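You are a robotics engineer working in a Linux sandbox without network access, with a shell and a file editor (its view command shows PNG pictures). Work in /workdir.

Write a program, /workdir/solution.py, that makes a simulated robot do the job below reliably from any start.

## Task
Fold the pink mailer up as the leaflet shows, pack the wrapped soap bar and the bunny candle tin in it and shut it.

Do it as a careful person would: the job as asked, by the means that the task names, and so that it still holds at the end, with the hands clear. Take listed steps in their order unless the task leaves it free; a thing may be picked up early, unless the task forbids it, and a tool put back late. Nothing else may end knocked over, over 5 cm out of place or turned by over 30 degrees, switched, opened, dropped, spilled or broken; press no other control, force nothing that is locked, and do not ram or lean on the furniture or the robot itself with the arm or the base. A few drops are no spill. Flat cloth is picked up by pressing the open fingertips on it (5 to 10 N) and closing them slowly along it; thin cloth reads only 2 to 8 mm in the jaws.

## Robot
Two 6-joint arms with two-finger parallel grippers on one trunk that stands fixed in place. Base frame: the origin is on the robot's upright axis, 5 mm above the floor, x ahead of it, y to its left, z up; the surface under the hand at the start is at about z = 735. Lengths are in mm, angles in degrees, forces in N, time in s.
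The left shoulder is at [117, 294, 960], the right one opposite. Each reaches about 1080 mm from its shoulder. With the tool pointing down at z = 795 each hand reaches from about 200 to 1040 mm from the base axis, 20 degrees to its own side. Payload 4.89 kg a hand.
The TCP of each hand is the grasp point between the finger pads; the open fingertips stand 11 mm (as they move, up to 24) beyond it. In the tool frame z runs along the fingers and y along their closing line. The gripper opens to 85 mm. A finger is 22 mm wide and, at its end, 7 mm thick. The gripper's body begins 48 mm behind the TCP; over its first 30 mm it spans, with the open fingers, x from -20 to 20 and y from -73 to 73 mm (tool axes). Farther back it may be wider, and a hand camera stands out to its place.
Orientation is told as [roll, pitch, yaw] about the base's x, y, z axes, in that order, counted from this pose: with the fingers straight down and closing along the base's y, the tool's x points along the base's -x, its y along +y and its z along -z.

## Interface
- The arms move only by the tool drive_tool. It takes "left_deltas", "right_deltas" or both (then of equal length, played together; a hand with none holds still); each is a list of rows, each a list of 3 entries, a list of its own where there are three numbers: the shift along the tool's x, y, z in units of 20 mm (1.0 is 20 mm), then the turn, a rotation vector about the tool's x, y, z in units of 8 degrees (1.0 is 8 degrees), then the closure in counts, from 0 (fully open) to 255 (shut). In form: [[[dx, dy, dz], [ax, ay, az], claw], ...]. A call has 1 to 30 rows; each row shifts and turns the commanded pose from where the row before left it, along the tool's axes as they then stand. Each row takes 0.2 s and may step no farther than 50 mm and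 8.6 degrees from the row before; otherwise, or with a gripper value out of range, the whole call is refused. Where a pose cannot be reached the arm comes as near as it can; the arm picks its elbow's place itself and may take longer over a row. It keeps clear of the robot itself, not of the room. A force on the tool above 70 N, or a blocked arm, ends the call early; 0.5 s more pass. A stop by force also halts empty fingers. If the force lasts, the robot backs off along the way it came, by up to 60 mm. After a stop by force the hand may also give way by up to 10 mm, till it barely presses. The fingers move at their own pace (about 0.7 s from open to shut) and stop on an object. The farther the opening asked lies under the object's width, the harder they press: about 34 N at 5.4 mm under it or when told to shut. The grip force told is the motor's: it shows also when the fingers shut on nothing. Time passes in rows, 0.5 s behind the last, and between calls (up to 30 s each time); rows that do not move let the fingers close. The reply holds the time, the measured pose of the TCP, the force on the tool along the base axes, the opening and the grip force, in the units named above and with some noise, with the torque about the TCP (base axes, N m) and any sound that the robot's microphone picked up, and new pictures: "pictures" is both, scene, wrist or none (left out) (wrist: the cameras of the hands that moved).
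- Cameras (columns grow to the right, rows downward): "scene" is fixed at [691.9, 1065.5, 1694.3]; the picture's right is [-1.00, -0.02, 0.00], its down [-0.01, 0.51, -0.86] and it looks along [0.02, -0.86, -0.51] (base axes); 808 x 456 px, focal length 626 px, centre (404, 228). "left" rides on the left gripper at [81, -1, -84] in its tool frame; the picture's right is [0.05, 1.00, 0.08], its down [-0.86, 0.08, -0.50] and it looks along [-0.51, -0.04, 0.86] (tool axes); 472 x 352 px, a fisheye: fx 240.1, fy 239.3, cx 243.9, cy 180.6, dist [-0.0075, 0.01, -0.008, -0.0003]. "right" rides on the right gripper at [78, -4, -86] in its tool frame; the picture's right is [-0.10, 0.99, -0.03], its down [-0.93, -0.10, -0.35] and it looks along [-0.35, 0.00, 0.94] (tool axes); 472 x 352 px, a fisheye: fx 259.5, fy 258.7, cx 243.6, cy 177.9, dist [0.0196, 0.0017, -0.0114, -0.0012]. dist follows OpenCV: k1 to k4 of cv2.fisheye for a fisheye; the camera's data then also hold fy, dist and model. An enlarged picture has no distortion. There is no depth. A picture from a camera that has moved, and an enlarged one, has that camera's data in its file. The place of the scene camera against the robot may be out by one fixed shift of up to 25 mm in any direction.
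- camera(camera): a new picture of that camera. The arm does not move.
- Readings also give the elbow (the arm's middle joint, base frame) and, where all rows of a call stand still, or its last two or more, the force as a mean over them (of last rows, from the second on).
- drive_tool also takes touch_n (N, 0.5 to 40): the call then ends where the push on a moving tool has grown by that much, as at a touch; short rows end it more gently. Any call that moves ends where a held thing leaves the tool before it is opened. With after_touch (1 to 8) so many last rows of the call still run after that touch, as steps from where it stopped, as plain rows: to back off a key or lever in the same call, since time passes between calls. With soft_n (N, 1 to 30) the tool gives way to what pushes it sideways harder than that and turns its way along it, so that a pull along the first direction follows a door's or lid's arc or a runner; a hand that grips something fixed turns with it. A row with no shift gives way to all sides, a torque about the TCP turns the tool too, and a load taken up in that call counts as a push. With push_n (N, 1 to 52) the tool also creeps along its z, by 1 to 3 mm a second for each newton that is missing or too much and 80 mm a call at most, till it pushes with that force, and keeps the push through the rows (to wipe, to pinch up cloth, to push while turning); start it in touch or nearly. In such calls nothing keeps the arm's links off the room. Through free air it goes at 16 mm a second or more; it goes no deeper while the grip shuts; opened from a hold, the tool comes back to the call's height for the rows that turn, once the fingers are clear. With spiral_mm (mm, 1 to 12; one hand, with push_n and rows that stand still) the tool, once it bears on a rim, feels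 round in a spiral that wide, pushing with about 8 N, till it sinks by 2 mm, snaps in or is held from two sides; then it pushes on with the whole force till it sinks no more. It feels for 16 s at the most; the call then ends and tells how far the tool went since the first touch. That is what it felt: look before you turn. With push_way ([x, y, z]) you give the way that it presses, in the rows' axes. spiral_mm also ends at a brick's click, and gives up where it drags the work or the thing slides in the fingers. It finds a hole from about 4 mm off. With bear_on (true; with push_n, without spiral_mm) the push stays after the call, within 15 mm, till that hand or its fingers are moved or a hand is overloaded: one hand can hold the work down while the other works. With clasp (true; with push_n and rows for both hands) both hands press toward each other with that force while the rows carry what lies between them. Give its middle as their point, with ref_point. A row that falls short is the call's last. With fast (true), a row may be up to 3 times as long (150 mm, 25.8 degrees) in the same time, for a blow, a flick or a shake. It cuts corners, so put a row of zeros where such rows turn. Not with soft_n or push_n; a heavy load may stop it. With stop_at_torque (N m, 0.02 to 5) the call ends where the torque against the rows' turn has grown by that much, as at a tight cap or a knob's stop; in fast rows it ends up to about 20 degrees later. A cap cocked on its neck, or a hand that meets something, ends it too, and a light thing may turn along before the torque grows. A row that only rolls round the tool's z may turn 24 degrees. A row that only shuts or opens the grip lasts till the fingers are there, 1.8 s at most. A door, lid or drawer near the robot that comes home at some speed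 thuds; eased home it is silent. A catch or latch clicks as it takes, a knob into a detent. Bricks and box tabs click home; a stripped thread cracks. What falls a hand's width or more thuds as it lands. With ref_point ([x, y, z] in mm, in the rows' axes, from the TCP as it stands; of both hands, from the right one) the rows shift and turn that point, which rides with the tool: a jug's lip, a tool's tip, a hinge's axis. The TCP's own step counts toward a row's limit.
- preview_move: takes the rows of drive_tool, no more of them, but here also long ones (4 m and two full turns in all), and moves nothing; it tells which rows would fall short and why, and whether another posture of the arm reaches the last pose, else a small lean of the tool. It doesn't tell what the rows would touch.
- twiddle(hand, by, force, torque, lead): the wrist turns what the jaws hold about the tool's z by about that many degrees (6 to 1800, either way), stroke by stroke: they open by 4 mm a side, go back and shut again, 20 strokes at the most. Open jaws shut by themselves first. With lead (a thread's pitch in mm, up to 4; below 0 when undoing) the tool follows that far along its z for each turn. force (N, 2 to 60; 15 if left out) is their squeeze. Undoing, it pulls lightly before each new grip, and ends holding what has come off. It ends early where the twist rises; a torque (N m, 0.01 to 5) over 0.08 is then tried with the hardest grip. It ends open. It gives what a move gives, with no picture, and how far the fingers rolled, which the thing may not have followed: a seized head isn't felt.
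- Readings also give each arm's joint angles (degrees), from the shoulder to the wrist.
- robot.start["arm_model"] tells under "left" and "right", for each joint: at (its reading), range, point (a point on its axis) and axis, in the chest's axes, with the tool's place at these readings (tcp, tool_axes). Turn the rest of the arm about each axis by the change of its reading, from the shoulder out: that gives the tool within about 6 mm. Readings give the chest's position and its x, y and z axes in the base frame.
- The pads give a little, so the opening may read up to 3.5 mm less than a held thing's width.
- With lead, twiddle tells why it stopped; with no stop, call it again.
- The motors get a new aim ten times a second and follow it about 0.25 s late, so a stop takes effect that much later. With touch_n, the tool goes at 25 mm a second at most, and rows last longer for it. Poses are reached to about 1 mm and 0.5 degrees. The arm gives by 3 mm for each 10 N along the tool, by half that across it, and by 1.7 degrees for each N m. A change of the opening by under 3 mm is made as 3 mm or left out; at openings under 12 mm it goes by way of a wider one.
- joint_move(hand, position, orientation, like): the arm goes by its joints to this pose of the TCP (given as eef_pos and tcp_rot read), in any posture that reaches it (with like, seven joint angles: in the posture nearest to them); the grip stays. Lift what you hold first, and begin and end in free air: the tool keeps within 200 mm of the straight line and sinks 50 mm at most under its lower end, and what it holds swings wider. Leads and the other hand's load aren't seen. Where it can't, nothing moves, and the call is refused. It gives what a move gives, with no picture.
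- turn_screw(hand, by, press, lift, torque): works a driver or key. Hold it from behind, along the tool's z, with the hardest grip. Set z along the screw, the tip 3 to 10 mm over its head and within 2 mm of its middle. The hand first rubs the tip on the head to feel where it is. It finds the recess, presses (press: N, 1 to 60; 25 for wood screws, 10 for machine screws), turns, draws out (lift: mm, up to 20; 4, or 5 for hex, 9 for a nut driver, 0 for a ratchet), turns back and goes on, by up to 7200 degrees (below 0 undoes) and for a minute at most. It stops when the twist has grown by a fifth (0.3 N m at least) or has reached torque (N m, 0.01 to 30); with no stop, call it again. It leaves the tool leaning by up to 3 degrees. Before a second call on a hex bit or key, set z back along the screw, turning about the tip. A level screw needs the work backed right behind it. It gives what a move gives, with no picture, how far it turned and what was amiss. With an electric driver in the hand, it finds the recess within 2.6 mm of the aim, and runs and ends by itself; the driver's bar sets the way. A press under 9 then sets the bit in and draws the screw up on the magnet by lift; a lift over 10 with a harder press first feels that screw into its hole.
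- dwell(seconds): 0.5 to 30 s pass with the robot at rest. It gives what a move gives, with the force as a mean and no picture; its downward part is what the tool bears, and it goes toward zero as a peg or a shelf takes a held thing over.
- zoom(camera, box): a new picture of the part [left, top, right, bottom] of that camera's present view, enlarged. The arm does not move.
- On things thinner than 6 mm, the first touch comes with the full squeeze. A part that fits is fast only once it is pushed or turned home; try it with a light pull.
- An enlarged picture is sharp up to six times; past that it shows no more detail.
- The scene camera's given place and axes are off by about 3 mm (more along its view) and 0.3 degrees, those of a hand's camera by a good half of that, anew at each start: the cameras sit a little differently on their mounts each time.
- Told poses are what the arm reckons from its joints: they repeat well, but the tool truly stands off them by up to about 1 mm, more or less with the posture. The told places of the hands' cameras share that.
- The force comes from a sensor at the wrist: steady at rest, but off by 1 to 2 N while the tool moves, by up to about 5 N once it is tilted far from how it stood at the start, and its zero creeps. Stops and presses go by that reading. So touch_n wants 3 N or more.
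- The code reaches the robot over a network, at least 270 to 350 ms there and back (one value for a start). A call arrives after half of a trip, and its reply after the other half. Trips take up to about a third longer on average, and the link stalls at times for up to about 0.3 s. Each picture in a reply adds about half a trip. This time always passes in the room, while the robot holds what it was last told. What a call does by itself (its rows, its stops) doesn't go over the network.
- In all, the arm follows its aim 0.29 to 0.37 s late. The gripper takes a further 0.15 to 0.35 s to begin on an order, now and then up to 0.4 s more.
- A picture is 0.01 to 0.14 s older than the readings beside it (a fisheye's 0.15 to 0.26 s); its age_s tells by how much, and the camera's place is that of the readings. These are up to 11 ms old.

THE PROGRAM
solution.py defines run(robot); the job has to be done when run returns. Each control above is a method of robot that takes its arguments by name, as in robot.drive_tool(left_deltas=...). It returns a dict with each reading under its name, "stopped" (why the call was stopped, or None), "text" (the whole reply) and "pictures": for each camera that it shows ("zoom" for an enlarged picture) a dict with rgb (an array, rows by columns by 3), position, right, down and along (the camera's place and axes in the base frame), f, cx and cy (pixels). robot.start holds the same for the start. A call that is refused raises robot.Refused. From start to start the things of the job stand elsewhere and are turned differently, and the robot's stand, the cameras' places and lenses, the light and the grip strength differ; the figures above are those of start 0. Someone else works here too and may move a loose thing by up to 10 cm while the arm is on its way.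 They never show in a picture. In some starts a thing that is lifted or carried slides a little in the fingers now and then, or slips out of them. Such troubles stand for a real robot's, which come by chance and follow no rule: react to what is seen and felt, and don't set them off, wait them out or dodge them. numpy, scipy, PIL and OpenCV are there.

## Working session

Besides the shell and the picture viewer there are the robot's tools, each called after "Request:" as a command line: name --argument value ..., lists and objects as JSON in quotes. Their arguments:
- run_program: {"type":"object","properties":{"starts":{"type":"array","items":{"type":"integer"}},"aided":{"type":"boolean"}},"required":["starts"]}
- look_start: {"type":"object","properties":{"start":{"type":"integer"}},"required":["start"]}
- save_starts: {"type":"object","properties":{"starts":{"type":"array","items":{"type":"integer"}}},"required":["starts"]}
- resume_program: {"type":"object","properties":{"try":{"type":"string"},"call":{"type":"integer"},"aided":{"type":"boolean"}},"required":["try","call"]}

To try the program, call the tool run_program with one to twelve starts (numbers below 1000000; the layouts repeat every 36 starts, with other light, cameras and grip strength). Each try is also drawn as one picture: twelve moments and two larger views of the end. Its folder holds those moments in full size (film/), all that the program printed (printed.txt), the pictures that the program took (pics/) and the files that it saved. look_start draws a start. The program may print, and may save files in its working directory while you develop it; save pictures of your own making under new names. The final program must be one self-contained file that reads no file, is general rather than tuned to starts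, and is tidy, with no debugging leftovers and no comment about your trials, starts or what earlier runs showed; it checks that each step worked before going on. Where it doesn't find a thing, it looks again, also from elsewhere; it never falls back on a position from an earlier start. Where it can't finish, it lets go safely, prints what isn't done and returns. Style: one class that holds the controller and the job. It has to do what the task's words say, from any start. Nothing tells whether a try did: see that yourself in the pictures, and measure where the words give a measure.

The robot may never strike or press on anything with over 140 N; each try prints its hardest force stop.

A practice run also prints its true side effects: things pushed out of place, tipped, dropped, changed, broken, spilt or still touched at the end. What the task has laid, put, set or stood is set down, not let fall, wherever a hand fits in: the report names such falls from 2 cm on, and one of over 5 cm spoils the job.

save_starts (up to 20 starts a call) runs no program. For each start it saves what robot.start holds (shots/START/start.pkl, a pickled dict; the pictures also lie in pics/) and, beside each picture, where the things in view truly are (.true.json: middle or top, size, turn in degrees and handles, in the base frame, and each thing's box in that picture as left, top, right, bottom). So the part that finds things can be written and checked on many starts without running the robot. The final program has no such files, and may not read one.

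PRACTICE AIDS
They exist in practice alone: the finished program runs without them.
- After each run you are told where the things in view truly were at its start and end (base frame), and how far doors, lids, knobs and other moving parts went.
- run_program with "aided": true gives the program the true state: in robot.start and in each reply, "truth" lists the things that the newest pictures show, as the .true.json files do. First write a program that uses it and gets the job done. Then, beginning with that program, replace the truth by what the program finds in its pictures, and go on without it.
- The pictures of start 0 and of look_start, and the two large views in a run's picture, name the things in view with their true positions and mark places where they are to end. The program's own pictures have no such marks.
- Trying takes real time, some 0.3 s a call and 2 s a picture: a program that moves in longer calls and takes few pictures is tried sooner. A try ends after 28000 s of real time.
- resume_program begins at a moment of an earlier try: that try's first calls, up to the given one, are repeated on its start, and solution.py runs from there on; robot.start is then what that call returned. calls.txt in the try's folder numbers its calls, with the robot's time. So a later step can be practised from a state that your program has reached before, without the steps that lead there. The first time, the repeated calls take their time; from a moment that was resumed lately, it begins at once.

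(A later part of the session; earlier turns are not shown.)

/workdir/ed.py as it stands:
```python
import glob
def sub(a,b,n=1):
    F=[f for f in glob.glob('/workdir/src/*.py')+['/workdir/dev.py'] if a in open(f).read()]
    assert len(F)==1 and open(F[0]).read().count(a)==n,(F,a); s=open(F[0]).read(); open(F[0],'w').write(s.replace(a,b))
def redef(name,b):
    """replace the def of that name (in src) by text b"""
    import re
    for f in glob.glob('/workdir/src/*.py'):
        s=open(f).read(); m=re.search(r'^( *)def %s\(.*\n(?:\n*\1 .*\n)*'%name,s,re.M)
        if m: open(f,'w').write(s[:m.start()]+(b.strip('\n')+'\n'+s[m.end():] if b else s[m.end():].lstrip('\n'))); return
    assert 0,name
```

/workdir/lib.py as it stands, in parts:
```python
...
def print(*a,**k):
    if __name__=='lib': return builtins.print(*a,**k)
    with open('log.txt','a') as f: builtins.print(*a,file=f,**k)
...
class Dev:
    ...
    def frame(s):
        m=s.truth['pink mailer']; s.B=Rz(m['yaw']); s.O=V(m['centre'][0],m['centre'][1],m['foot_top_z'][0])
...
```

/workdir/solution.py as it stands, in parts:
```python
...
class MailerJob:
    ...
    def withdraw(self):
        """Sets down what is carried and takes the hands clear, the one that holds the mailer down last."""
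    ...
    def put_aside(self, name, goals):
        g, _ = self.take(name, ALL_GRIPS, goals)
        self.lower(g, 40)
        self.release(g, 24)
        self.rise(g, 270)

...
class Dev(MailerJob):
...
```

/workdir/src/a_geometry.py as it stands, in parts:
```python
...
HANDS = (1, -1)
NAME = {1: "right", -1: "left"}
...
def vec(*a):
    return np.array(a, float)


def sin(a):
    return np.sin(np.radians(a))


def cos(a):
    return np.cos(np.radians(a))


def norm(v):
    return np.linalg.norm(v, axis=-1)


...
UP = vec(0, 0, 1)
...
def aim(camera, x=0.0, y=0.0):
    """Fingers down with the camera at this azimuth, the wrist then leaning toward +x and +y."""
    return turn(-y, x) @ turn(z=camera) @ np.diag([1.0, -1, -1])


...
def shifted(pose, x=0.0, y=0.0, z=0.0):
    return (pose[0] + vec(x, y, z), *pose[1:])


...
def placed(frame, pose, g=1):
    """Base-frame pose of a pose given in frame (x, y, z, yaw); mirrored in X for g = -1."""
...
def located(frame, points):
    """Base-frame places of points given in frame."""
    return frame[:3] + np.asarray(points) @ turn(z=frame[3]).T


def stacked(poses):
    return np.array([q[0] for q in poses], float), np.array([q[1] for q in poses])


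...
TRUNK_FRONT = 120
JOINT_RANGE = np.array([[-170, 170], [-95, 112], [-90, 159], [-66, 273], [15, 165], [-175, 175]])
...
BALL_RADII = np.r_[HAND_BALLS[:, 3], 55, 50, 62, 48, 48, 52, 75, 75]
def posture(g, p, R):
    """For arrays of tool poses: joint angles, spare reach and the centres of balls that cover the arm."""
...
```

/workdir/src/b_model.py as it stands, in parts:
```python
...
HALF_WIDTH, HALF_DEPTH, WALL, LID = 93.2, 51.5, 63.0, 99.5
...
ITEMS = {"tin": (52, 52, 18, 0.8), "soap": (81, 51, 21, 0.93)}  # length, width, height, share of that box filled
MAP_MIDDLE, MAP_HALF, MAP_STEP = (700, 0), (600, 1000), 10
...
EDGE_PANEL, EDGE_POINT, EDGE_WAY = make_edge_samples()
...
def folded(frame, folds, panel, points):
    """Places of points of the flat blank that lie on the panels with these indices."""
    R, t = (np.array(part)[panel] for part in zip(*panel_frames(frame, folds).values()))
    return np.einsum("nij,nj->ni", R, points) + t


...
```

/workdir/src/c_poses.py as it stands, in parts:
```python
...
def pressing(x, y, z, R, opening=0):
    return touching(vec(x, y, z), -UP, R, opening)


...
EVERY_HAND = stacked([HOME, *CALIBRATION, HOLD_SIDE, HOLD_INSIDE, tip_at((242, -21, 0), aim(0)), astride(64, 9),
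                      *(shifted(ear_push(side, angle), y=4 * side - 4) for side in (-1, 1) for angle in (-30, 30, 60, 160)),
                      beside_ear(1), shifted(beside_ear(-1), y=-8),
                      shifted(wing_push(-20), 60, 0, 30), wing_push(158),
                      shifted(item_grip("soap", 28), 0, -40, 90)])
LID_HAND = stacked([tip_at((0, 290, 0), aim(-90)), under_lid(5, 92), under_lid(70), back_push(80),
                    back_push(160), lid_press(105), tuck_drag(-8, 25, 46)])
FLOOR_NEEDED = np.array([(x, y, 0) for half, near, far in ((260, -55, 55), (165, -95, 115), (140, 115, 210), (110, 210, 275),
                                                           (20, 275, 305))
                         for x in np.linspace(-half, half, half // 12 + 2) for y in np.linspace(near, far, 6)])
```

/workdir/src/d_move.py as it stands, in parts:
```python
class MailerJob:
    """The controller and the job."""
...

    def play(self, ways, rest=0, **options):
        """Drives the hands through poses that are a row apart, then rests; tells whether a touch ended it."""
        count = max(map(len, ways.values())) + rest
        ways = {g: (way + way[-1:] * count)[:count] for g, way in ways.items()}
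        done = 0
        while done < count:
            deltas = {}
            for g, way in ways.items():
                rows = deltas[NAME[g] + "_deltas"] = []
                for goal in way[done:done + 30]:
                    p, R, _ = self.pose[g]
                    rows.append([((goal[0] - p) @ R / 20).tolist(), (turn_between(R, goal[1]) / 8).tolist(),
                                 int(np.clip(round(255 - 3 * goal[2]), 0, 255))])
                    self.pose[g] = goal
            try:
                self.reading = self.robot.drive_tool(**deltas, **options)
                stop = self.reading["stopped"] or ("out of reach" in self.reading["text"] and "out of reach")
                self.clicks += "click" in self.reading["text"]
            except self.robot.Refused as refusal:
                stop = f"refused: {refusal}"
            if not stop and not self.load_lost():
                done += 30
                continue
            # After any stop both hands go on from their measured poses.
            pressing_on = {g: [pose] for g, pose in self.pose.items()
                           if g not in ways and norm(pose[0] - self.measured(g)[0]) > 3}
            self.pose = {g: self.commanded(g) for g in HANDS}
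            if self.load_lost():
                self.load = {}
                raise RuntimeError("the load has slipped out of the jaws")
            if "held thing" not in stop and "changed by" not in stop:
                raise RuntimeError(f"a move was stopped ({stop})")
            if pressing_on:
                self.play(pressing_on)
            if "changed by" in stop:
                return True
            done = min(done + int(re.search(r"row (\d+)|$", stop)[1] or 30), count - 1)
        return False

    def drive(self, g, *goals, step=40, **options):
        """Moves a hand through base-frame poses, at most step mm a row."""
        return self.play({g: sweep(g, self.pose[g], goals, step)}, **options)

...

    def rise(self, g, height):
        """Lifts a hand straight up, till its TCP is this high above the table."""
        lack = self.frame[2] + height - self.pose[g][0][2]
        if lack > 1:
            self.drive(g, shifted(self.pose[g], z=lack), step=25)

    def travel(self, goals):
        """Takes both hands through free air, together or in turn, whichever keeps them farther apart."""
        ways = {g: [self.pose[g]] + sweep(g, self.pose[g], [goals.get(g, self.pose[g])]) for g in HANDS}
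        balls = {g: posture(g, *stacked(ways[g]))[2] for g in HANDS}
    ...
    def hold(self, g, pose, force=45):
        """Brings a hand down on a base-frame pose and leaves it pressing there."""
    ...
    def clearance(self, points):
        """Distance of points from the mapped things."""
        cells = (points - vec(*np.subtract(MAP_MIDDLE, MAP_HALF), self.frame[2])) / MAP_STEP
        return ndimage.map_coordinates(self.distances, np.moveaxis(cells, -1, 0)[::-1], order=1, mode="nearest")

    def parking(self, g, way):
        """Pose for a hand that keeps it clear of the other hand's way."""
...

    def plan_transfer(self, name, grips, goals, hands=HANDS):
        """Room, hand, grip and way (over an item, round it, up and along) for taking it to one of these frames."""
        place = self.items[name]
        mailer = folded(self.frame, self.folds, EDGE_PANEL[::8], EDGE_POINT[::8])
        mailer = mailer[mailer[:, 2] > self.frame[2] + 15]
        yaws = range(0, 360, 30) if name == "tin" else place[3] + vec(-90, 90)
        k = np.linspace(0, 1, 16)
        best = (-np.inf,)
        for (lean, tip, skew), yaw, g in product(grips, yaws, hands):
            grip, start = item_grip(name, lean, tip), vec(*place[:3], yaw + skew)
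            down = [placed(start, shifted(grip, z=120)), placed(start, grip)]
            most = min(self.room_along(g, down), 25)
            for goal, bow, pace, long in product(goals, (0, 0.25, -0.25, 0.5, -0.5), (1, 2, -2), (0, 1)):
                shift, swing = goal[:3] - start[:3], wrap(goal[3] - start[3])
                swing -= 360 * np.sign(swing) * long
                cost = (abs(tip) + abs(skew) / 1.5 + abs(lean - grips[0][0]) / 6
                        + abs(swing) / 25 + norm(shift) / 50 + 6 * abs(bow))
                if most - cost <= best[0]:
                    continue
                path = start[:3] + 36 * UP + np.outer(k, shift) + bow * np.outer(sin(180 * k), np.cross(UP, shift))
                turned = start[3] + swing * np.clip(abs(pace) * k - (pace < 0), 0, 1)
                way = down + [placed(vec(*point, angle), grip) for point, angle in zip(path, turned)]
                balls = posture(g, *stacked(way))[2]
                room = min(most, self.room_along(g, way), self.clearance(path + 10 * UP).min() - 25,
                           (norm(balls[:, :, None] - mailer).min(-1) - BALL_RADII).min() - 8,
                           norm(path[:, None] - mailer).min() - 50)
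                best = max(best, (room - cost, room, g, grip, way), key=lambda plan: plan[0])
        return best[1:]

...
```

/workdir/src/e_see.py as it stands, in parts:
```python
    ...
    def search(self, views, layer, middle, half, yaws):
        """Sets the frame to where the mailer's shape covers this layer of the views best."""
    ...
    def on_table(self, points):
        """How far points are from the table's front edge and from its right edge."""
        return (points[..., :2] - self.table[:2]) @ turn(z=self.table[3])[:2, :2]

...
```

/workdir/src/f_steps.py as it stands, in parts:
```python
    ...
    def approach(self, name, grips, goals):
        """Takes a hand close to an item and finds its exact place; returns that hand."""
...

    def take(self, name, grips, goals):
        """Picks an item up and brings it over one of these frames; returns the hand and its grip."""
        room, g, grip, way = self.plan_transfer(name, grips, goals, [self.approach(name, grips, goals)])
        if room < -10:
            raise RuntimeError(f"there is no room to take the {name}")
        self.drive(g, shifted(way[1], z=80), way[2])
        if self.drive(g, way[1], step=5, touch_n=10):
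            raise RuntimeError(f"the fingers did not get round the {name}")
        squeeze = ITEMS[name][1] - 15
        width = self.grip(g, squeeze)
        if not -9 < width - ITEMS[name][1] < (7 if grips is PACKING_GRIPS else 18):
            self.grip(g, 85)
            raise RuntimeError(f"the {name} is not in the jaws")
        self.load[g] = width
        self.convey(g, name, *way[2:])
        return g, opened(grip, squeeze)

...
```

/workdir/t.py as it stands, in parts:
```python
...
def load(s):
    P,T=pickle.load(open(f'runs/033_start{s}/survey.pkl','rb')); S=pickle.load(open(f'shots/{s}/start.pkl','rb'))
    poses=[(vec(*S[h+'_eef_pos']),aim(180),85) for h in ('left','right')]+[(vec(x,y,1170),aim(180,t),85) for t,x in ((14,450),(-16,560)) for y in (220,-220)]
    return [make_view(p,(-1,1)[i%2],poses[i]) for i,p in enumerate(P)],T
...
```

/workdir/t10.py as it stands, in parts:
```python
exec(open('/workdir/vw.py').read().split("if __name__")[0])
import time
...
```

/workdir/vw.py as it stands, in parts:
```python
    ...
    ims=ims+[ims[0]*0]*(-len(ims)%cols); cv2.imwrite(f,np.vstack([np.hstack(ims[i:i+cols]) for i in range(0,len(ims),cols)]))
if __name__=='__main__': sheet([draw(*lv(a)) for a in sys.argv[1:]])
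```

```bash
cd /workdir && cat src/a_geometry.py src/c_poses.py
```

```text
"""Fold the pink mailer, pack the soap bar and the candle tin in it, and shut it.

Lengths are in mm and angles in degrees. A hand is named by its side g: +1 right, -1 left.
The mailer's frame has its origin under the middle of the base, X to the right and Y toward the lid.
A pose is the TCP's position, its rotation matrix and the jaws' opening.
"""
import re
from functools import partial
from itertools import product

import cv2
import numpy as np
from scipy import ndimage
from scipy.optimize import least_squares
from scipy.spatial.transform import Rotation

HANDS = (1, -1)
NAME = {1: "right", -1: "left"}


# ---------------------------------------------------------------- geometry

def vec(*a):
    return np.array(a, float)


def sin(a):
    return np.sin(np.radians(a))


def cos(a):
    return np.cos(np.radians(a))


def norm(v):
    return np.linalg.norm(v, axis=-1)


def wrap(a):
    return (a + 180) % 360 - 180


def turn(x=0.0, y=0.0, z=0.0):
    """Rotation matrix of a rotation vector."""
    return cv2.Rodrigues(np.radians([x, y, z]))[0]


def turn_between(A, B):
    """Rotation vector that leads from A to B, in A's axes."""
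    return Rotation.from_matrix(A.T @ B).as_rotvec(degrees=True)


UP = vec(0, 0, 1)
FLIP_X = np.diag([-1.0, 1, 1])
FLIP_Y = np.diag([1.0, -1, 1])


def aim(camera, x=0.0, y=0.0):
    """Fingers down with the camera at this azimuth, the wrist then leaning toward +x and +y."""
    return turn(-y, x) @ turn(z=camera) @ np.diag([1.0, -1, -1])


def unaim(R):
    """The arguments of aim that give R."""
    back = -R[:, 2]
    lean = back[:2] / np.sinc(np.arccos(np.clip(back[2], -1, 1)) / np.pi)
    x, y = np.degrees(lean)
    side = turn(y, -x) @ R[:, 0]
    return vec(np.degrees(np.arctan2(side[1], side[0])), x, y)


def shifted(pose, x=0.0, y=0.0, z=0.0):
    return (pose[0] + vec(x, y, z), *pose[1:])


def backed(pose, distance):
    return (pose[0] - distance * pose[1][:, 2], *pose[1:])


def opened(pose, opening):
    return pose[0], pose[1], opening


def placed(frame, pose, g=1):
    """Base-frame pose of a pose given in frame (x, y, z, yaw); mirrored in X for g = -1."""
    p, R = np.asarray(pose[0], float), pose[1]
    if g < 0:
        p, R = p @ FLIP_X, FLIP_X @ R @ FLIP_Y
    B = turn(z=frame[3])
    return (frame[:3] + p @ B.T, B @ R, *pose[2:])


def located(frame, points):
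    """Base-frame places of points given in frame."""
    return frame[:3] + np.asarray(points) @ turn(z=frame[3]).T


def stacked(poses):
    return np.array([q[0] for q in poses], float), np.array([q[1] for q in poses])


# ---------------------------------------------------------------- the arms

ARM_ROOT = vec(60, 420, 960)
UPPER_ARM, FOREARM, WRIST_ASIDE, WRIST_BACK, TOOL = 425, 392, 134, 100, 242
TRUNK_FRONT = 120
JOINT_RANGE = np.array([[-170, 170], [-95, 112], [-90, 159], [-66, 273], [15, 165], [-175, 175]])
HAND_BALLS = np.array([(0, 0, -18, 28), (0, 35, -58, 30), (0, -35, -58, 30), (82, 0, -100, 26),
                       (45, 0, -118, 22), (-42, 0, -102, 27), (0, 0, -105, 44), (0, 0, -150, 44),
                       (0, 0, -195, 46), (0, 0, -242, 50), (0, 0, -275, 46)], float)
BALL_RADII = np.r_[HAND_BALLS[:, 3], 55, 50, 62, 48, 48, 52, 75, 75]


def posture(g, p, R):
    """For arrays of tool poses: joint angles, spare reach and the centres of balls that cover the arm."""
    balls = p[:, None] + HAND_BALLS[:, :3] @ R.transpose(0, 2, 1)
    if g > 0:
        p, R = p @ FLIP_Y, FLIP_Y @ R @ FLIP_Y
    z = R[:, :, 2]
    wrist3 = p - TOOL * z - ARM_ROOT
    swing = np.arctan2(wrist3[:, 1], wrist3[:, 0]) + np.arcsin(np.minimum(1, WRIST_ASIDE / norm(wrist3[:, :2])))
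    ahead = np.column_stack([np.cos(swing), np.sin(swing), 0 * swing])
    aside = np.cross(UP, ahead)
    link = np.cross(z, aside)
    link /= norm(link)[:, None]
    wrist2 = wrist3 - WRIST_BACK * link
    wrist1 = wrist2 + WRIST_ASIDE * aside
    span = norm(wrist1)
    bend = np.arccos(np.clip((span ** 2 - UPPER_ARM ** 2 - FOREARM ** 2) / (2 * UPPER_ARM * FOREARM), -1, 1))
    pitch = (np.arctan2((wrist1 * ahead).sum(1), wrist1[:, 2])
             - np.arctan2(FOREARM * np.sin(bend), UPPER_ARM + FOREARM * np.cos(bend)))
    joints = np.column_stack([
        -swing, pitch, bend, pitch + bend + np.arctan2(link[:, 2], (link * ahead).sum(1)),
        np.arccos(np.clip(-(z * aside).sum(1), -1, 1)),
        np.arctan2(-(link * R[:, :, 1]).sum(1), -(link * R[:, :, 0]).sum(1))])
    elbow = UPPER_ARM * (ahead * np.sin(pitch)[:, None] + UP * np.cos(pitch)[:, None])
    forearm = [wrist1 + k * (elbow - wrist1) for k in (0, 0.25, 0.5, 0.75, 1)]
    links = ARM_ROOT + np.stack([wrist2, (wrist1 + wrist2) / 2, *forearm, elbow - WRIST_ASIDE * aside], 1)
    if g > 0:
        links = links @ FLIP_Y
    return np.degrees(joints), UPPER_ARM + FOREARM - span, np.concatenate([balls, links], 1)


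def arm_gap(a, b):
    """Least gap between two arms, given by the centres of their balls."""
    gaps = norm(a[..., :, None, :] - b[..., None, :, :]) - BALL_RADII[:, None] - BALL_RADII
    return gaps.min((-1, -2))


def sweep(g, start, goals, step=40):
    """Poses, a row apart, that lead from start through the goals, rolling the way the last joint allows."""
    poses = []
    for goal in goals:
        a, change = unaim(start[1]), wrap(unaim(goal[1]) - unaim(start[1]))
        ways = []
        for extra in (0, -360 * np.sign(change[0])) if abs(change[0]) > 20 else (0,):
            roll = change + vec(extra, 0, 0)
            n = int(np.ceil(max(norm(goal[0] - start[0]) / step, norm(roll) / 7.2, 1)))
            ways.append([(start[0] + k * (goal[0] - start[0]), aim(*(a + k * roll)), goal[2])
                         for k in np.linspace(0, 1, n + 1)])
        if len(ways) > 1:
            ways.sort(key=lambda way: np.abs(np.diff(posture(g, *stacked(way))[0][:, 5])).sum())
        poses += ways[0][1:]
        start = goal
    return poses


def tip_length(opening):
    """How far the fingertips stand beyond the TCP."""
    return np.sqrt(57.2 ** 2 - (opening / 2 - 5.5) ** 2) - 33


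def touching(point, way, R, opening=0, fingers=(-1, 1)):
    """Pose in which the part of the fingertips that leads along way is at point."""
    corners = np.array([(sx * x, sy * (opening / 2 + y), tip_length(opening) - z)
                        for sx in (-1, 1) for sy in fingers
                        for x, y, z in ((11, 0, 0), (11, 6.3, 0), (7.5, 12, 6))]) @ R.T
    lead = corners @ way
    weight = np.exp((lead - lead.max()) / 1.5)
    middle = weight @ corners / weight.sum()
    return point - middle - way * (lead.max() - middle @ way), R, opening


def tip_at(point, R, edge=0):
    """Pose with the middle of the shut fingertips, or their edge toward +-x of the tool, at point."""
    return vec(*point) - R @ vec(11 * edge, 0, 24), R, 0


# ---------------------------------------------------------------- the right hand's poses in the mailer's frame

HOME = (vec(265, -10, 190), aim(-45), 0)
LOOKOUT = (vec(135, -15, 280), aim(0, 8), 85)
OVERHEAD = (vec(0, -20, 280), aim(-90, 0, -12), 85)
CALIBRATION = [(vec(-10, 40, 260), aim(-165), 85), OVERHEAD, LOOKOUT]
LEDGE = aim(180, 50)


def pressing(x, y, z, R, opening=0):
    return touching(vec(x, y, z), -UP, R, opening)


HOLD_BASE = pressing(35, -8, CARD, aim(-90, 0, -12), 85)
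HOLD_SIDE = pressing(170, 0, CARD, aim(0, 25), 85)
HOLD_INSIDE = pressing(42, 10, CARD, aim(-55, 5, -19))
HOLD_RIM = tip_at((98.5, -22, 64.5), aim(0, 17))
IN_FRONT = (vec(140, -65, 200), aim(-65, 10, -12), 0)
WAY_INSIDE = [IN_FRONT, shifted(HOLD_INSIDE, 15, -60, 95), shifted(HOLD_INSIDE, 5, -28, 50), shifted(HOLD_INSIDE, 0, -6, 20)]


def blend(table, x):
    """Row of a table, interpolated at x in its first column."""
    table = np.array(table, float)
    return [np.interp(x, table[:, 0], column) for column in table.T[1:]]


def wall_face(x, side, angle, radius):
    """Point on the outside of the front (side -1) or back (+1) wall, folded to this angle."""
    return vec(x, side * (HALF_DEPTH + radius * cos(angle) + CARD / 2 * sin(angle)),
               radius * sin(angle) + CARD / 2 * (1 - cos(angle)))


def front_pinch(camera, lean, tilt=0, lift=0):
    return (vec(0, -HALF_DEPTH - 34 * sin(tilt), CARD / 2 + 34 * cos(tilt) + lift),
            turn(tilt) @ aim(camera, lean), 0)


def under_lid(angle, x=58):
    return tip_at((x, HALF_DEPTH + 200 * cos(angle), CARD / 2 + 200 * sin(angle)), LEDGE, 1)


def back_push(angle):
    """Fingertips behind the raised lid; they slide down on to the back wall as it folds over."""
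    radius, x, y = blend([(98, 155, 28, 24), (112, 110, 18, 20), (128, 55, 10, 8), (150, 58, 10, 0)], angle)
    return touching(wall_face(20, 1, angle, radius), vec(0, -sin(angle), cos(angle)), aim(180, x, y))


def ear_push(side, angle):
    """Fingertips low on the outside of a front (side -1) or back (+1) ear."""
    R = aim(*blend([(-30, 35, 38, 18), (0, 35, 40, 12), (30, 25, 38, 0), (60, 0, 28, -10), (90, -30, 16, -16),
                    (120, -50, 8, -18), (150, -70, 4, -22), (175, -85, 2, -25)] if side > 0 else
                   [(-30, -110, -5, -18), (0, -110, 4, -17), (30, -120, 15, -19), (60, -135, 25, -16),
                    (90, -145, 20, -9), (120, -135, 12, -5), (150, -115, 7, -3), (175, -95, 2, -2)], angle))
    along, way = vec(cos(angle), -side * sin(angle), 0), vec(-sin(angle), -side * cos(angle), 0)
    p = touching(vec(89.9, side * HALF_DEPTH, 0) + 37 * along - CARD / 2 * way, way, R)[0]
    return vec(p[0], p[1], pressing(0, 0, 7, R)[0][2]), R, 0


def beside_ear(side):
    return shifted(ear_push(side, -30), 30, 12 * side)


def inner_face(outer, rim, slope, radius, y):
    """Point on the inner side wall's outside, and the way to push it, for these angles of the side."""
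    way = vec(-sin(slope), 0, cos(slope))
    parts = ((WALL, outer), (6.9, outer + rim), (radius, slope))
    return vec(HALF_WIDTH, y, CARD / 2) + sum(n * vec(cos(a), 0, sin(a)) for n, a in parts) - CARD / 2 * way, way


def side_push(outer, bend, radius):
    """Fingertips under the inner side wall, which is bent this far against the outer one."""
    return tip_at(inner_face(outer, 10, outer + bend, radius, -21)[0], aim(0, outer / 4, -outer / 9), -1)


def straddle(slope, radius, lean, forward, camera=-90):
    """One finger on the inner side wall and, once that has come over, the other outside the outer wall."""
    R = turn(forward * -camera / 90) @ aim(camera, lean)
    point, way = inner_face(90, np.interp(slope, (235, 270), (12, 60)), slope, radius,
                            -10 * (1 + camera / 90) + 1.4 * (forward - 22))
    opening = max(0, (95 - point[0]) / cos(lean) * np.interp(slope, (140, 175), (0, 1)))
    return touching(point, way, R, opening, (-np.sign(R[0, 1]),) if opening else (-1, 1))


def astride(height, opening):
    """Jaws either side of a rolled side wall, with the palm at about this height."""
    return vec(90, 11, height - 30.7), aim(-90, 0, -35), opening


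def wing_push(angle):
    R = aim(-90, *blend([(-20, 20, 8), (0, 20, 5), (45, 26, 5), (90, 30, -15), (120, 20, -32), (170, 3, -38)], angle))
    along, way = vec(cos(angle), -sin(angle), 0), vec(-sin(angle), -cos(angle), 0)
    hinge = vec(82, np.interp(angle, (-20, 0, 60, 120, 160), (55, 46, 44, 54, 60)), 112)
    return touching(hinge + 42 * along - CARD / 2 * way, way, R)


def tuck_drag(lean, bend, radius):
    """Front finger of the open jaws on the tuck flap, with the lid leaning forward by lean."""
    way = vec(0, -cos(lean + bend), -sin(lean + bend))
    point = vec(20, 49, 64.4) + sum(n * vec(0, -sin(a), cos(a)) for n, a in ((LID, lean), (radius, lean + bend)))
    return touching(point - CARD / 2 * way, way, aim(0), 50, (1,))


def tuck_steer(forward, height, lean):
    """Open jaws over the lid's front fold, the front fingertip this far from the lid's hinge."""
    R = aim(0, 0, -lean)
    return vec(20, 50.2 - forward, 64.4 + height) - R @ vec(0, 25, tip_length(50)), R, 50


def lid_press(angle, lean=0, opening=85):
    """Rear fingertip on the middle of the lid, which is folded to this angle."""
    R = aim(0, 0, -lean)
    point = vec(20, 50.2 - 44 * sin(angle), 64.4 + 44 * cos(angle))
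    return point - R @ vec(0, -opening / 2, tip_length(opening)), R, opening


def item_grip(name, lean, tip=0):
    """Open jaws round the soap or the tin, in a frame under its middle with Y along it."""
    _, width, height, _ = ITEMS[name]
    R = turn(y=tip) @ aim(-90, 0, -lean)
    lowest = 1.5 + 32 * abs(sin(tip)) if tip else height - 16.3
    return vec(0, 0, lowest + 11 * abs(sin(lean))) - R[:, 2] * tip_length(width), R, 85


def over_floor(grip, x, y, z):
    """A gripped item over the mailer's floor, tipped so that the knuckles clear the nearer side wall."""
    tip = turn(y=-14 * np.sign(x))
    return vec(x, y, z) + tip @ grip[0], tip @ grip[1], grip[2]


PACKING_GRIPS = [(26, 0, 0), (22, 0, 0)]  # lean along the item, tip across it, skew against it
ALL_GRIPS = [*product((20, 0, -20, 38, -38), [0], (0, -20, 20)), *product((0, 20, -20), (-11, 11), [0])]
EVERY_HAND = stacked([HOME, *CALIBRATION, HOLD_SIDE, HOLD_INSIDE, tip_at((242, -21, 0), aim(0)), astride(64, 9),
                      *(shifted(ear_push(side, angle), y=4 * side - 4) for side in (-1, 1) for angle in (-30, 30, 60, 160)),
                      beside_ear(1), shifted(beside_ear(-1), y=-8),
                      shifted(wing_push(-20), 60, 0, 30), wing_push(158),
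                      shifted(item_grip("soap", 28), 0, -40, 90)])
LID_HAND = stacked([tip_at((0, 290, 0), aim(-90)), under_lid(5, 92), under_lid(70), back_push(80),
                    back_push(160), lid_press(105), tuck_drag(-8, 25, 46)])
FLOOR_NEEDED = np.array([(x, y, 0) for half, near, far in ((260, -55, 55), (165, -95, 115), (140, 115, 210), (110, 210, 275),
                                                           (20, 275, 305))
                         for x in np.linspace(-half, half, half // 12 + 2) for y in np.linspace(near, far, 6)])
```

```bash
cd /workdir && export OMP_NUM_THREADS=1 OPENBLAS_NUM_THREADS=1; cat > t12.py <<'EOF'
exec(open('/workdir/vw.py').read().split("if __name__")[0])
def st(r,i=2):
    j=MailerJob(Rb); j.__dict__.update(pickle.load(open(f'/workdir/runs/{r.replace("_","_start")}/state{i}.pkl','rb'))[0])
    solid=np.arange(0,700,MAP_STEP)[:,None,None]<j.heights; solid[0,0,0]=True; j.distances=(ndimage.distance_transform_edt(~solid)-.5)*MAP_STEP; return j
def parts(self,g,p,R):
    joints, reach, balls = posture(g, p, R)
    heights = balls[..., 2] - self.frame[2]
    A=dict(wall=(self.on_table(balls)[..., 1]- BALL_RADII)[:,1:].min(1),thing=(self.clearance(balls) - BALL_RADII)[:,1:].min(1),trunk=(balls[:, :-5, 0] - BALL_RADII[:-5]).min(1) - TRUNK_FRONT,
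      stops=7*np.minimum(joints - JOINT_RANGE[:, 0], JOINT_RANGE[:, 1] - joints).min(1),table=3*(heights - BALL_RADII)[:, 1:].min(1),reach=reach-5)
    return ' '.join('%s%d@%d'%(k,v.min(),v.argmin()) for k,v in A.items() if v.min()<15)
if __name__=='__main__':
    j=st(sys.argv[1]); print(j.table, j.items); P=[]
    for depth,left,yaw in product(range(85,400,15),range(430,680,15),np.arange(-122,-75,4)):
        spot=vec(*located(j.table,(depth,left,0)),yaw)
        room=min(j.clearance(located(spot,FLOOR_NEEDED)).min(),*(j.room(g,*placed(spot,EVERY_HAND,g))[0].min() for g in HANDS))
        for g in HANDS: P.append((min(room,j.room(g,*placed(spot,LID_HAND,g))[0].min()),g,depth,left,*spot))
    for r,g,d,l,*s in sorted(P)[::-1][:10]+[(0,1,0,0,492.3,-210.6,741.5,-98)]:
        s=vec(*s); print('%d'%r,g,d,l,s,'floor%d'%j.clearance(located(s,FLOOR_NEEDED)).min(),*(NAME[h][0]+': '+parts(j,h,*placed(s,EVERY_HAND,h)) for h in HANDS),'lid:',parts(j,g,*placed(s,LID_HAND,g)))
    im=cv2.applyColorMap(np.clip(j.heights,0,255).astype(np.uint8),2); im=cv2.resize(im,None,fx=4,fy=4,interpolation=0)
    px=lambda p:tuple(((p[:2]-np.subtract(MAP_MIDDLE,MAP_HALF))*.4+2).astype(int).tolist())
    for p in located(vec(*max(P)[4:]),FLOOR_NEEDED): cv2.circle(im,px(p),1,(255,255,255),-1)
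    for q in ((900,0,0),(0,1500,0)): cv2.line(im,px(j.table),px(located(j.table,q)),(0,255,0))
    cv2.imwrite('v/a.png',im.transpose(1,0,2)[::-1,::-1])
EOF
python3 t12.py 048_29
```

```text
[ 147.8 -758.   741.5   -8. ] {'tin': array([ 390.5, -605.8,  741.5,   90. ]), 'soap': array([ 802.5, -119.8,  741.5,   90. ])}
-13 1 205 670 [ 444.  -123.1  741.5  -78. ] floor-5 r: stops-13@17 l: thing-12@16 trunk4@17 lid: thing1@1
-16 1 280 595 [ 507.8 -207.8  741.5 -102. ] floor0 r: stops-5@17 l: thing-16@4 lid: thing-14@0
-18 1 280 580 [ 505.8 -222.6  741.5 -102. ] floor12 r: trunk10@9 stops-15@17 l: thing-10@6 lid: thing-18@0
-18 1 280 610 [ 509.9 -192.9  741.5 -118. ] floor-5 r: trunk7@10 stops-17@10 l: thing-18@4 lid: thing-14@0
-18 1 220 655 [ 456.8 -140.   741.5  -78. ] floor-4 r: stops-9@17 l: thing-18@12 lid: thing-14@1
-19 1 220 640 [ 454.7 -154.9  741.5  -78. ] floor0 r: trunk10@17 stops-19@17 l: thing-18@12 lid: thing-18@1
-19 1 205 670 [ 444.  -123.1  741.5  -82. ] floor-5 r: trunk10@17 stops-16@17 l: thing-19@16 trunk8@17 lid: thing13@1
-20 1 265 610 [ 495.1 -190.8  741.5 -102. ] floor-5 r: trunk11@9 stops-14@9 l: thing-20@13 lid: thing0@0
-20 1 265 595 [ 493.  -205.7  741.5  -98. ] floor11 r: trunk9@17 stops-20@17 l: thing-16@13 lid: thing-15@1
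-21 1 265 595 [ 493.  -205.7  741.5 -102. ] floor5 r: trunk2@9 stops-21@9 l: thing-14@13 lid: thing0@0
0 1 0 0 [ 492.3 -210.6  741.5  -98. ] floor15 r: trunk5@17 stops-24@17 l: thing-12@13 lid: thing-15@1
```

View /workdir/v/a.png

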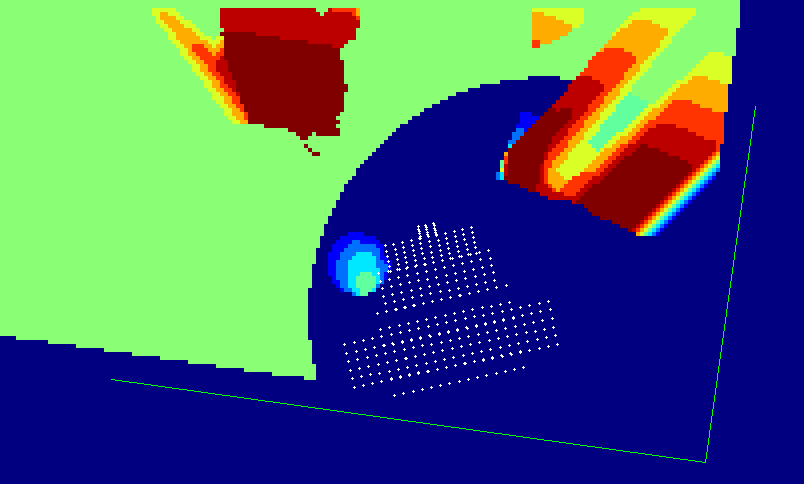

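```bash
cd /workdir && grep -B3 'has slipped' runs/0*/log.txt | sed 's/  */ /g; s/runs.//; s/.log.txt//' | cut -c1-150 | tail -32; grep -c 'convey' runs/04[2-8]*/log.txt | grep -vc ':0'; grep -h 'FAIL' runs/04[3-8]*/log.txt | sed 's/[0-9]* degrees//' | sort | uniq -c
```

```text
042_start10-#232 grip:620 l e[0 0 1] F[-1 2 5] o57 W@[-244.4 118.3 9.4] y-142.7 t0 
042_start10- ! 233 stopped in row 5 (left hand): the held thing left the tool; the comman
042_start10-#233 convey:1279 l e[0 0 0] F[-1 2 2] o36 W@[-244.4 116.3 9.4] y-138.7 t0 
042_start10:FAIL 10 RuntimeError('the load has slipped out of the jaws')
--
047_start23-#208 grip:649 l e[0 0 1] F[ 2 -1 1] o46 
047_start23- ! 209 stopped in row 16 (left hand): the held thing left the tool; the comma
047_start23-#209 convey:1338 l e[0 0 0] F[ 1 -1 0] o36 W@[-226.6 78.1 11.8] y-110.1 t0 
047_start23:FAIL 10 RuntimeError('the load has slipped out of the jaws')
--
047_start25-#215 grip:649 r e[ 0 -1 0] F[-1 1 1] o48 
047_start25- ! 216 stopped in row 24 (right hand): the held thing left the tool; the comm
047_start25-#216 convey:1338 r e[0 0 0] F[ 0 0 -1] o36 W@[308.8 103.5 10.7] y-132.8 t0 
047_start25:FAIL 10 RuntimeError('the load has slipped out of the jaws')
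--
048_start33-#202 grip:649 r e[-1 1 0] F[1 1 0] o52 
048_start33- ! 203 stopped in row 17 (right hand): the held thing left the tool; the comm
048_start33-#203 convey:1338 r e[0 0 0] F[1 1 0] o37 W@[265.4 217.1 11. ] y90.9 t0 
048_start33:FAIL 10 RuntimeError('the load has slipped out of the jaws')
40
      1 FAIL 10 RuntimeError("the soap did not go down to the mailer's floor")
      3 FAIL 10 RuntimeError('a move was stopped (stopped in row 7 (right hand): the arm was blocked; the commanded pose is now the measured one)')
      3 FAIL 10 RuntimeError('the load has slipped out of the jaws')
      2 FAIL 10 RuntimeError('the soap is not in the jaws')
      1 FAIL 12 RuntimeError('the tin is not in the jaws')
      3 FAIL 15 RuntimeError('the fold lid stands at ')
      1 FAIL 2 RuntimeError('a move was stopped (out of reach)')
      7 FAIL 2 RuntimeError('the mailer is not where it was')
      2 FAIL 2 RuntimeError('the tin is not in the jaws')
      6 FAIL 6 RuntimeError("the fold ('back ear', 1) stands at -")
      3 FAIL 6 RuntimeError("the fold ('front ear', 1) stands at ")
      3 FAIL 6 RuntimeError('a move was stopped (out of reach)')
      3 FAIL 6 RuntimeError('the mailer is not where it was')
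      3 FAIL 8 RuntimeError('a move was stopped (stopped in row 6 (right hand): the force on the tool passed its limit at 70 N (the readings are from after the stop); the commanded pose is now the measured one)')
      1 FAIL 9 RuntimeError('a move was stopped (stopped in row 6 (left hand): the force on the tool passed its limit at 70 N (the readings are from after the stop); the commanded pose is now the measured one)')
```

```bash
cd /workdir && export OMP_NUM_THREADS=1 OPENBLAS_NUM_THREADS=1; cat > e1.py <<'EOF'
from ed import *
sub('''                stop = self.reading["stopped"] or ("out of reach" in self.reading["text"] and "out of reach")
                self.clicks += "click" in self.reading["text"]
            except self.robot.Refused as refusal:
                stop = f"refused: {refusal}"
''','''                stop = self.reading["stopped"] or self.shortfall()
                self.clicks += "click" in self.reading["text"]
            except self.robot.Refused as refusal:
                stop = f"refused: {refusal}"
''')
sub('''    def play(self, ways, rest=0, **options):''','''    def shortfall(self):
        """Tells whether the last call's poses were out of reach, or only just short of it."""
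        if "out of reach" not in self.reading["text"]:
            return None
        misses = re.findall(r"short by ([\\d.]+) mm and ([\\d.]+) degrees", self.reading["text"])
        slight = misses and all(float(mm) < 7 and float(degrees) < 2 for mm, degrees in misses)
        return "just short" if slight else "out of reach"

    def play(self, ways, rest=0, **options):''')
sub('''            if "held thing" not in stop and "changed by" not in stop:
''','''            if not re.search("held thing|changed by|just short", stop):
''')
sub('''            done = min(done + int(re.search(r"row (\\d+)|$", stop)[1] or 30), count - 1)
''','''            if stop == "just short":
                done += 30
            else:
                done = min(done + int(re.search(r"row (\\d+)|$", stop)[1] or 30), count - 1)
''')
redef('rise','''
    def rise(self, g, height):
        """Lifts a hand till its TCP is this high above the table, drawing it in if the arm is too short for that."""
        lack = self.frame[2] + height - self.pose[g][0][2]
        if lack > 1:
            way = [shifted(self.pose[g], z=z) for z in (*np.arange(25, lack, 25), lack)]
            spare = posture(g, *stacked(way))[1]
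            self.drive(g, *(shifted(pose, 1.5 * min(0, reach - 3)) for pose, reach in zip(way, spare)))
''')
sub('''        mailer = folded(self.frame, self.folds, EDGE_PANEL[::8], EDGE_POINT[::8])
        mailer = mailer[mailer[:, 2] > self.frame[2] + 15]
''','''        mailer = self.raised_edges()
''')
sub('''    def plan_transfer(self, name, grips, goals, hands=HANDS):''','''    def raised_edges(self):
        """Points on those parts of the mailer that stand up from the table."""
        points = folded(self.frame, self.folds, EDGE_PANEL[::8], EDGE_POINT[::8])
        return points[points[:, 2] > self.frame[2] + 15]

    def plan_slide(self, name):
        """Hand, its pose on top of a hemmed-in item, and the shift that takes the item to open table."""
        place, mailer = self.items[name][:3], self.raised_edges()
        ends = place + [(80 * cos(a), 80 * sin(a), 0) for a in range(0, 360, 15)]
        gaps = [self.clearance(ends), self.on_table(ends)[:, 0] + 40, self.on_table(ends)[:, 1] - 40,
                norm(ends[:, None, :2] - mailer[:, :2]).min(1), norm(ends - self.frame[:3]) - HALF_DEPTH]
        gaps += [norm(ends - other[:3]) for key, other in self.items.items() if key != name]
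        shift = ends[np.min(gaps, 0).argmax()] - place
        angles = np.array(list(product(range(0, 360, 30), range(-30, 31, 15), range(-30, 31, 15))))
        poses = [pressing(*place + ITEMS[name][2] * UP, aim(*a)) for a in angles]
        plans = []
        for g in HANDS:
            merit = 25
            for offset in (0 * UP, 130 * UP, shift):
                room, balls = self.room(g, *shifted(stacked(poses), *offset))
                merit = np.minimum(merit, np.minimum(room, gap_to(balls[:, 1:], BALL_RADII[1:], mailer)))
            merit -= norm(angles[:, 1:]) / 5
            plans.append((merit.max(), g, merit.argmax()))
        room, g, best = max(plans)
        if room < -10:
            raise RuntimeError(f"there is no room to get at the {name}")
        return g, poses[best], shift

    def plan_transfer(self, name, grips, goals, hands=HANDS):''')
sub('''                           (norm(balls[:, :, None] - mailer).min(-1) - BALL_RADII).min() - 8,
                           norm(path[:, None] - mailer).min() - 50)''','''                           gap_to(balls, BALL_RADII, mailer).min() - 8, gap_to(path, 50, mailer))''')
sub('''def sweep(g, start, goals, step=40):''','''def gap_to(balls, radii, points):
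    """Least gap between a row of balls and some points."""
    return (norm(balls[..., None, :] - points).min(-1) - radii).min(-1)


def sweep(g, start, goals, step=40):''')
sub('''        if room < -10:
            raise RuntimeError(f"there is no room to take the {name}")
''','''        if room < 0:
            self.slide_out(name)
            room, g, grip, way = self.plan_transfer(name, grips, goals, [self.approach(name, grips, goals)])
        if room < -10:
            raise RuntimeError(f"there is no room to take the {name}")
''')
sub('''    def take(self, name, grips, goals):''','''    def slide_out(self, name):
        """Slides an item that the jaws cannot get round to open table, with the fingertips on its top."""
        g, pose, shift = self.plan_slide(name)
        for hand in HANDS:
            self.rise(hand, 270)
        self.travel({g: shifted(pose, z=230), -g: self.parking(-g, [pose, shifted(pose, *shift)])})
        self.hold(g, pose, 10)
        self.drive(g, shifted(self.pose[g], *shift), step=6)
        self.rise(g, 270)
        self.items[name] = self.items[name] + vec(*shift, 0)

    def take(self, name, grips, goals):''')
EOF
python3 e1.py; grep -h ' plan ' runs/04[4-8]*/log.txt | grep -oE 'room-?[0-9]+' | sort | uniq -c | tr '\n' ' '; grep -E ' plan .*room(-|[0-7] )' runs/04[4-8]*/log.txt | sed 's/  */ /g' | cut -c1-130 | head -40; grep -n '^== 1[02]' runs/047_start2[37]/log.txt
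```

```text
      4 room-1       5 room-14       4 room-15       3 room-16       1 room-20       2 room-37       1 room-38       1 room-39       1 room-4       4 room1       3 room11       6 room12       7 room13       3 room16       1 room17       2 room18       5 room19       9 room21       5 room22       6 room23       9 room24     206 room25       2 room6       1 room7       3 room9 runs/044_start1/log.txt: plan soap [984.6 -15.4 738.2 138.8] room-4 g-1 [138.8 -19.6 17.1] [215. -19. 64.]
runs/044_start2/log.txt: plan soap [741.1 87. 741.1 68.2] room1 g-1 [-111.8 -9.7 -24.1] [-215. -19. 64.]
runs/044_start3/log.txt: plan soap [ 950.9 -206.3 738.6 87.4] room6 g1 [111.4 -13.9 35.4] [191.2 137.7 61.7]
runs/045_start19/log.txt: plan soap [ 704.5 -684.8 746.2 6.3] room-39 g1 [ 6.3 25.8 2.9] [215. -19. 64.]
runs/045_start19/log.txt: plan soap [ 704.5 -684.8 746.2 6.3] room-16 g1 [26.3 17.9 8.9] [215. -17. 63.8]
runs/045_start19/log.txt: plan soap [ 704.5 -684.8 746.2 6.3] room-16 g1 [26.3 17.9 8.9] [215. -17. 63.8]
runs/045_start19/log.txt: plan soap [ 704.5 -684.8 746.2 6.3] room-16 g1 [26.3 17.9 8.9] [215. -17. 63.8]
runs/045_start19/log.txt: plan soap [ 704.4 -681.7 747.5 6.2] room-14 g1 [26.2 17.9 8.8] [215. -17. 63.8]
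runs/045_start19/log.txt: plan soap [ 704.4 -681.7 747.5 6.2] room-37 g1 [ 6.2 25.8 2.8] [215. -19. 64.]
runs/045_start19/log.txt: plan soap [ 704.4 -681.7 747.5 6.2] room-14 g1 [26.2 17.9 8.8] [215. -17. 63.8]
runs/045_start19/log.txt: plan soap [ 704.4 -681.7 747.5 6.2] room-14 g1 [26.2 17.9 8.8] [215. -17. 63.8]
runs/045_start19/log.txt: plan soap [ 704.4 -681.7 747.5 6.2] room-14 g1 [26.2 17.9 8.8] [215. -17. 63.8]
runs/045_start19/log.txt: plan soap [ 704.3 -682.2 747.5 6. ] room-15 g1 [26. 18. 8.8] [215. -17. 63.8]
runs/045_start19/log.txt: plan soap [ 704.3 -682.2 747.5 6. ] room-38 g1 [ 6. 25.9 2.7] [215. -19. 64.]
runs/045_start19/log.txt: plan soap [ 704.3 -682.2 747.5 6. ] room-15 g1 [26. 18. 8.8] [215. -17. 63.8]
runs/045_start19/log.txt: plan soap [ 704.3 -682.2 747.5 6. ] room-15 g1 [26. 18. 8.8] [215. -17. 63.8]
runs/045_start19/log.txt: plan soap [ 704.3 -682.2 747.5 6. ] room-15 g1 [26. 18. 8.8] [215. -17. 63.8]
runs/045_start19/log.txt: plan soap [ 704.1 -682.1 747.5 6.5] room-14 g1 [26.5 17.9 8.9] [215. -17. 63.8]
runs/046_start17/log.txt: plan tin [1043.3 -511.1 746.6 50.7] room-20 g1 [120. -13. 22.5] [215. -18.9 60.9]
runs/046_start17/log.txt: plan tin [1043.3 -511.1 746.6 50.7] room1 g1 [120. -19. 32.9] [215. -22.6 60.5]
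runs/046_start17/log.txt: plan tin [1043.3 -511.1 746.6 50.7] room1 g1 [120. -19. 32.9] [215. -22.6 60.5]
runs/046_start17/log.txt: plan tin [1043.3 -511.1 746.6 50.7] room1 g1 [120. -19. 32.9] [215. -22.6 60.5]
runs/046_start17/log.txt: plan tin [1037.1 91.4 746.6 116.6] room7 g-1 [180. -38. 0.] [-215. -22.6 60.5]
runs/046_start17/log.txt: plan tin [1038.9 90.9 746.6 90. ] room6 g-1 [180. -38. 0.] [-215. -22.6 60.5]
runs/046_start19/log.txt: plan soap [ 700.9 -682.4 747.8 6.7] room-37 g1 [ 6.7 25.8 3. ] [215. -19. 64.]
runs/046_start19/log.txt: plan soap [ 700.9 -682.4 747.8 6.7] room-1 g1 [ 4.8 18.7 12.8] [218.7 -17. 66.4]
runs/046_start19/log.txt: plan soap [ 700.9 -682.4 747.8 6.7] room-1 g1 [ 4.8 18.7 12.8] [218.7 -17. 66.4]
runs/046_start19/log.txt: plan soap [ 700.9 -682.4 747.8 6.7] room-1 g1 [ 4.8 18.7 12.8] [218.7 -17. 66.4]
runs/046_start19/log.txt: plan soap [ 705.1 -681.9 747.8 5.6] room-1 g1 [ 3.6 19. 12.5] [218.7 -17. 66.4]
runs/047_start23/log.txt:227:== 10 pack the soap #0 call 202 t549 cpu22 [ 519.8 -152.1  735.2  -94.9]
runs/047_start23/log.txt:244:== 10 pack the soap #1 call 214 t579 cpu23 [ 519.8 -152.6  735.2  -95. ]
runs/047_start23/log.txt:276:== 10 pack the soap #2 call 239 t640 cpu27 [ 520.7 -152.6  735.2  -94.9]
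runs/047_start23/log.txt:303:== 12 pack the tin #0 call 259 t690 cpu29 [ 521.2 -153.3  735.2  -94.7]
runs/047_start27/log.txt:220:== 10 pack the soap #0 call 197 t526 cpu22 [549.7 -67.6 737.3 -90.8]
runs/047_start27/log.txt:242:== 12 pack the tin #0 call 213 t569 cpu23 [549.5 -68.  737.3 -90.7]
```

```bash
cd /workdir && export OMP_NUM_THREADS=1 OPENBLAS_NUM_THREADS=1; python3 -c "
from ed import *
sub('shift = ends[np.min(gaps, 0).argmax()] - place','shift = ends[np.argmax(np.minimum(np.min(gaps, 0), 120) - norm(ends - self.spot[:3]) / 10)] - place')"
RETRY=2 ./mk 13 047_start27 10; cat >> solution.py <<'EOF'
_pack=Dev.pack
def pack(s,name):
    if not s.attempt:
        side=1 if name=='soap' else -1
        s.put_aside(name,[vec(*located(s.frame,(190*side,0,0)),s.frame[3])])
        P=placed(s.frame,pressing(190,0,ITEMS[name][2],aim(0,25)),side)
        s.travel({side:shifted(P,z=200),-side:s.parking(-side,[P])}); s.hold(side,P,10)
        s.drive(side,shifted(s.pose[side],*(located(s.frame,(-69*side,0,0))-s.frame[:3])),step=6); s.withdraw()
        s.items[name]=vec(*located(s.frame,(125*side,0,0)),s.frame[3]+90)
    _pack(s,name)
Dev.pack=pack
EOF
```

```text
resume 047_start27 call 197
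```

Request:
resume_program --try "047_start27" --call 197 --aided true

```text
start 27: the program ran to its end; ended at 797 s after 98 calls; force stops 0; side effects: order soap is still touched; picture: runs/049_start27/film.png
truly, at the start (base frame, mm): pink mailer middle [702.0, -160.0, 739.0], turned -44.0 degrees; wrapped soap bar middle [824.0, -506.0, 747.0], turned -52.0 degrees; pink mailer inside top [705.0, -157.0, 740.0], turned -44.0 degrees; bunny candle tin middle [757.0, 185.0, 747.0], turned -170.0 degrees; pink mailer left lid wing middle [740.0, 31.0, 739.0], turned to 0.0 degrees (shut 90.0, open 0.0); pink mailer right front ear middle [727.0, -297.0, 739.0], turned to -0.0 degrees (shut 90.0, open 0.0); pink mailer left back ear middle [677.0, -23.0, 739.0], turned to 0.0 degrees (shut 90.0, open 0.0); pink mailer left inner wall middle [562.0, -26.0, 739.0], turned to -0.0 degrees (shut 90.0, open 0.0); pink mailer left wall top middle [587.0, -49.0, 739.0], turned to -0.0 degrees (shut 90.0, open 0.0); pink mailer left outer wall middle [612.0, -73.0, 739.0], turned to -0.0 degrees (shut 90.0, open 0.0); pink mailer front wall middle [645.0, -220.0, 739.0], turned to 0.0 degrees (shut 90.0, open 0.0); pink mailer lid middle [816.0, -41.0, 739.0], turned to -0.0 degrees (shut 90.0, open 0.0); pink mailer right wall top middle [817.0, -271.0, 739.0], turned to -0.0 degrees (shut 90.0, open 0.0); pink mailer right inner wall middle [842.0, -294.0, 739.0], turned to -0.0 degrees (shut 90.0, open 0.0); pink mailer right outer wall middle [792.0, -246.0, 739.0], turned to -0.0 degrees (shut 90.0, open 0.0); pink mailer back wall middle [760.0, -100.0, 739.0], turned to -0.0 degrees (shut 90.0, open 0.0)
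truly, at the end (base frame, mm): pink mailer middle [637.0, 71.0, 739.0], turned -113.0 degrees; wrapped soap bar middle [557.0, -271.0, 784.0], turned 1.0 degrees; pink mailer inside top [640.0, 70.0, 740.0], turned -113.0 degrees; bunny candle tin middle [757.0, 185.0, 747.0], turned -170.0 degrees; pink mailer tuck flap middle [591.0, 90.0, 872.0], turned to 36.6 degrees (shut 90.0, open 0.0); pink mailer right lid wing middle [611.0, -32.0, 837.0], turned to -6.8 degrees (shut 90.0, open 0.0); pink mailer right outer wall middle [600.0, -15.0, 771.0], turned to 89.6 degrees (shut 90.0, open 0.0); pink mailer right wall top middle [602.0, -12.0, 802.0], turned to 93.3 degrees (shut 90.0, open 0.0); pink mailer left lid wing middle [693.0, 161.0, 838.0], turned to -8.1 degrees (shut 90.0, open 0.0); pink mailer lid middle [650.0, 65.0, 836.0], turned to 47.5 degrees (shut 90.0, open 0.0); pink mailer left wall top middle [672.0, 154.0, 802.0], turned to 93.2 degrees (shut 90.0, open 0.0); pink mailer front wall middle [589.0, 91.0, 770.0], turned to 90.6 degrees (shut 90.0, open 0.0); pink mailer left inner wall middle [670.0, 151.0, 771.0], turned to 86.1 degrees (shut 90.0, open 0.0); pink mailer left outer wall middle [673.0, 157.0, 771.0], turned to 89.6 degrees (shut 90.0, open 0.0); pink mailer back wall middle [684.0, 51.0, 770.0], turned to 90.0 degrees (shut 90.0, open 0.0); pink mailer left back ear middle [698.0, 143.0, 769.0], turned to 89.5 degrees (shut 90.0, open 0.0)
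truly, parts that move: pink mailer left lid wing turns from 90 (shut) to 0 (open) degrees: 0 at the start, -8.2 to 0.3 on the way, -8.1 at the end; pink mailer right front ear turns from 90 (shut) to 0 (open) degrees: -0 at the start, -48.9 to 159.4 on the way, 89.5 at the end; pink mailer left back ear turns from 90 (shut) to 0 (open) degrees: 0 at the start, -46 to 157.3 on the way, 89.5 at the end; pink mailer left inner wall turns from 90 (shut) to 0 (open) degrees: -0 at the start, -0 to 139.6 on the way, 86.1 at the end; pink mailer left wall top turns from 90 (shut) to 0 (open) degrees: -0 at the start, -0.8 to 95.1 on the way, 93.2 at the end; pink mailer left outer wall turns from 90 (shut) to 0 (open) degrees: -0 at the start, -0 to 90.5 on the way, 89.6 at the end; pink mailer front wall turns from 90 (shut) to 0 (open) degrees: 0 at the start, 0 to 153.8 on the way, 90.6 at the end; pink mailer lid turns from 90 (shut) to 0 (open) degrees: -0 at the start, -3.8 to 85.4 on the way, 47.5 at the end
Could not pack the soap: there is no room to take the soap.
Could not pack the soap: the holding hand found nothing to press on.
```

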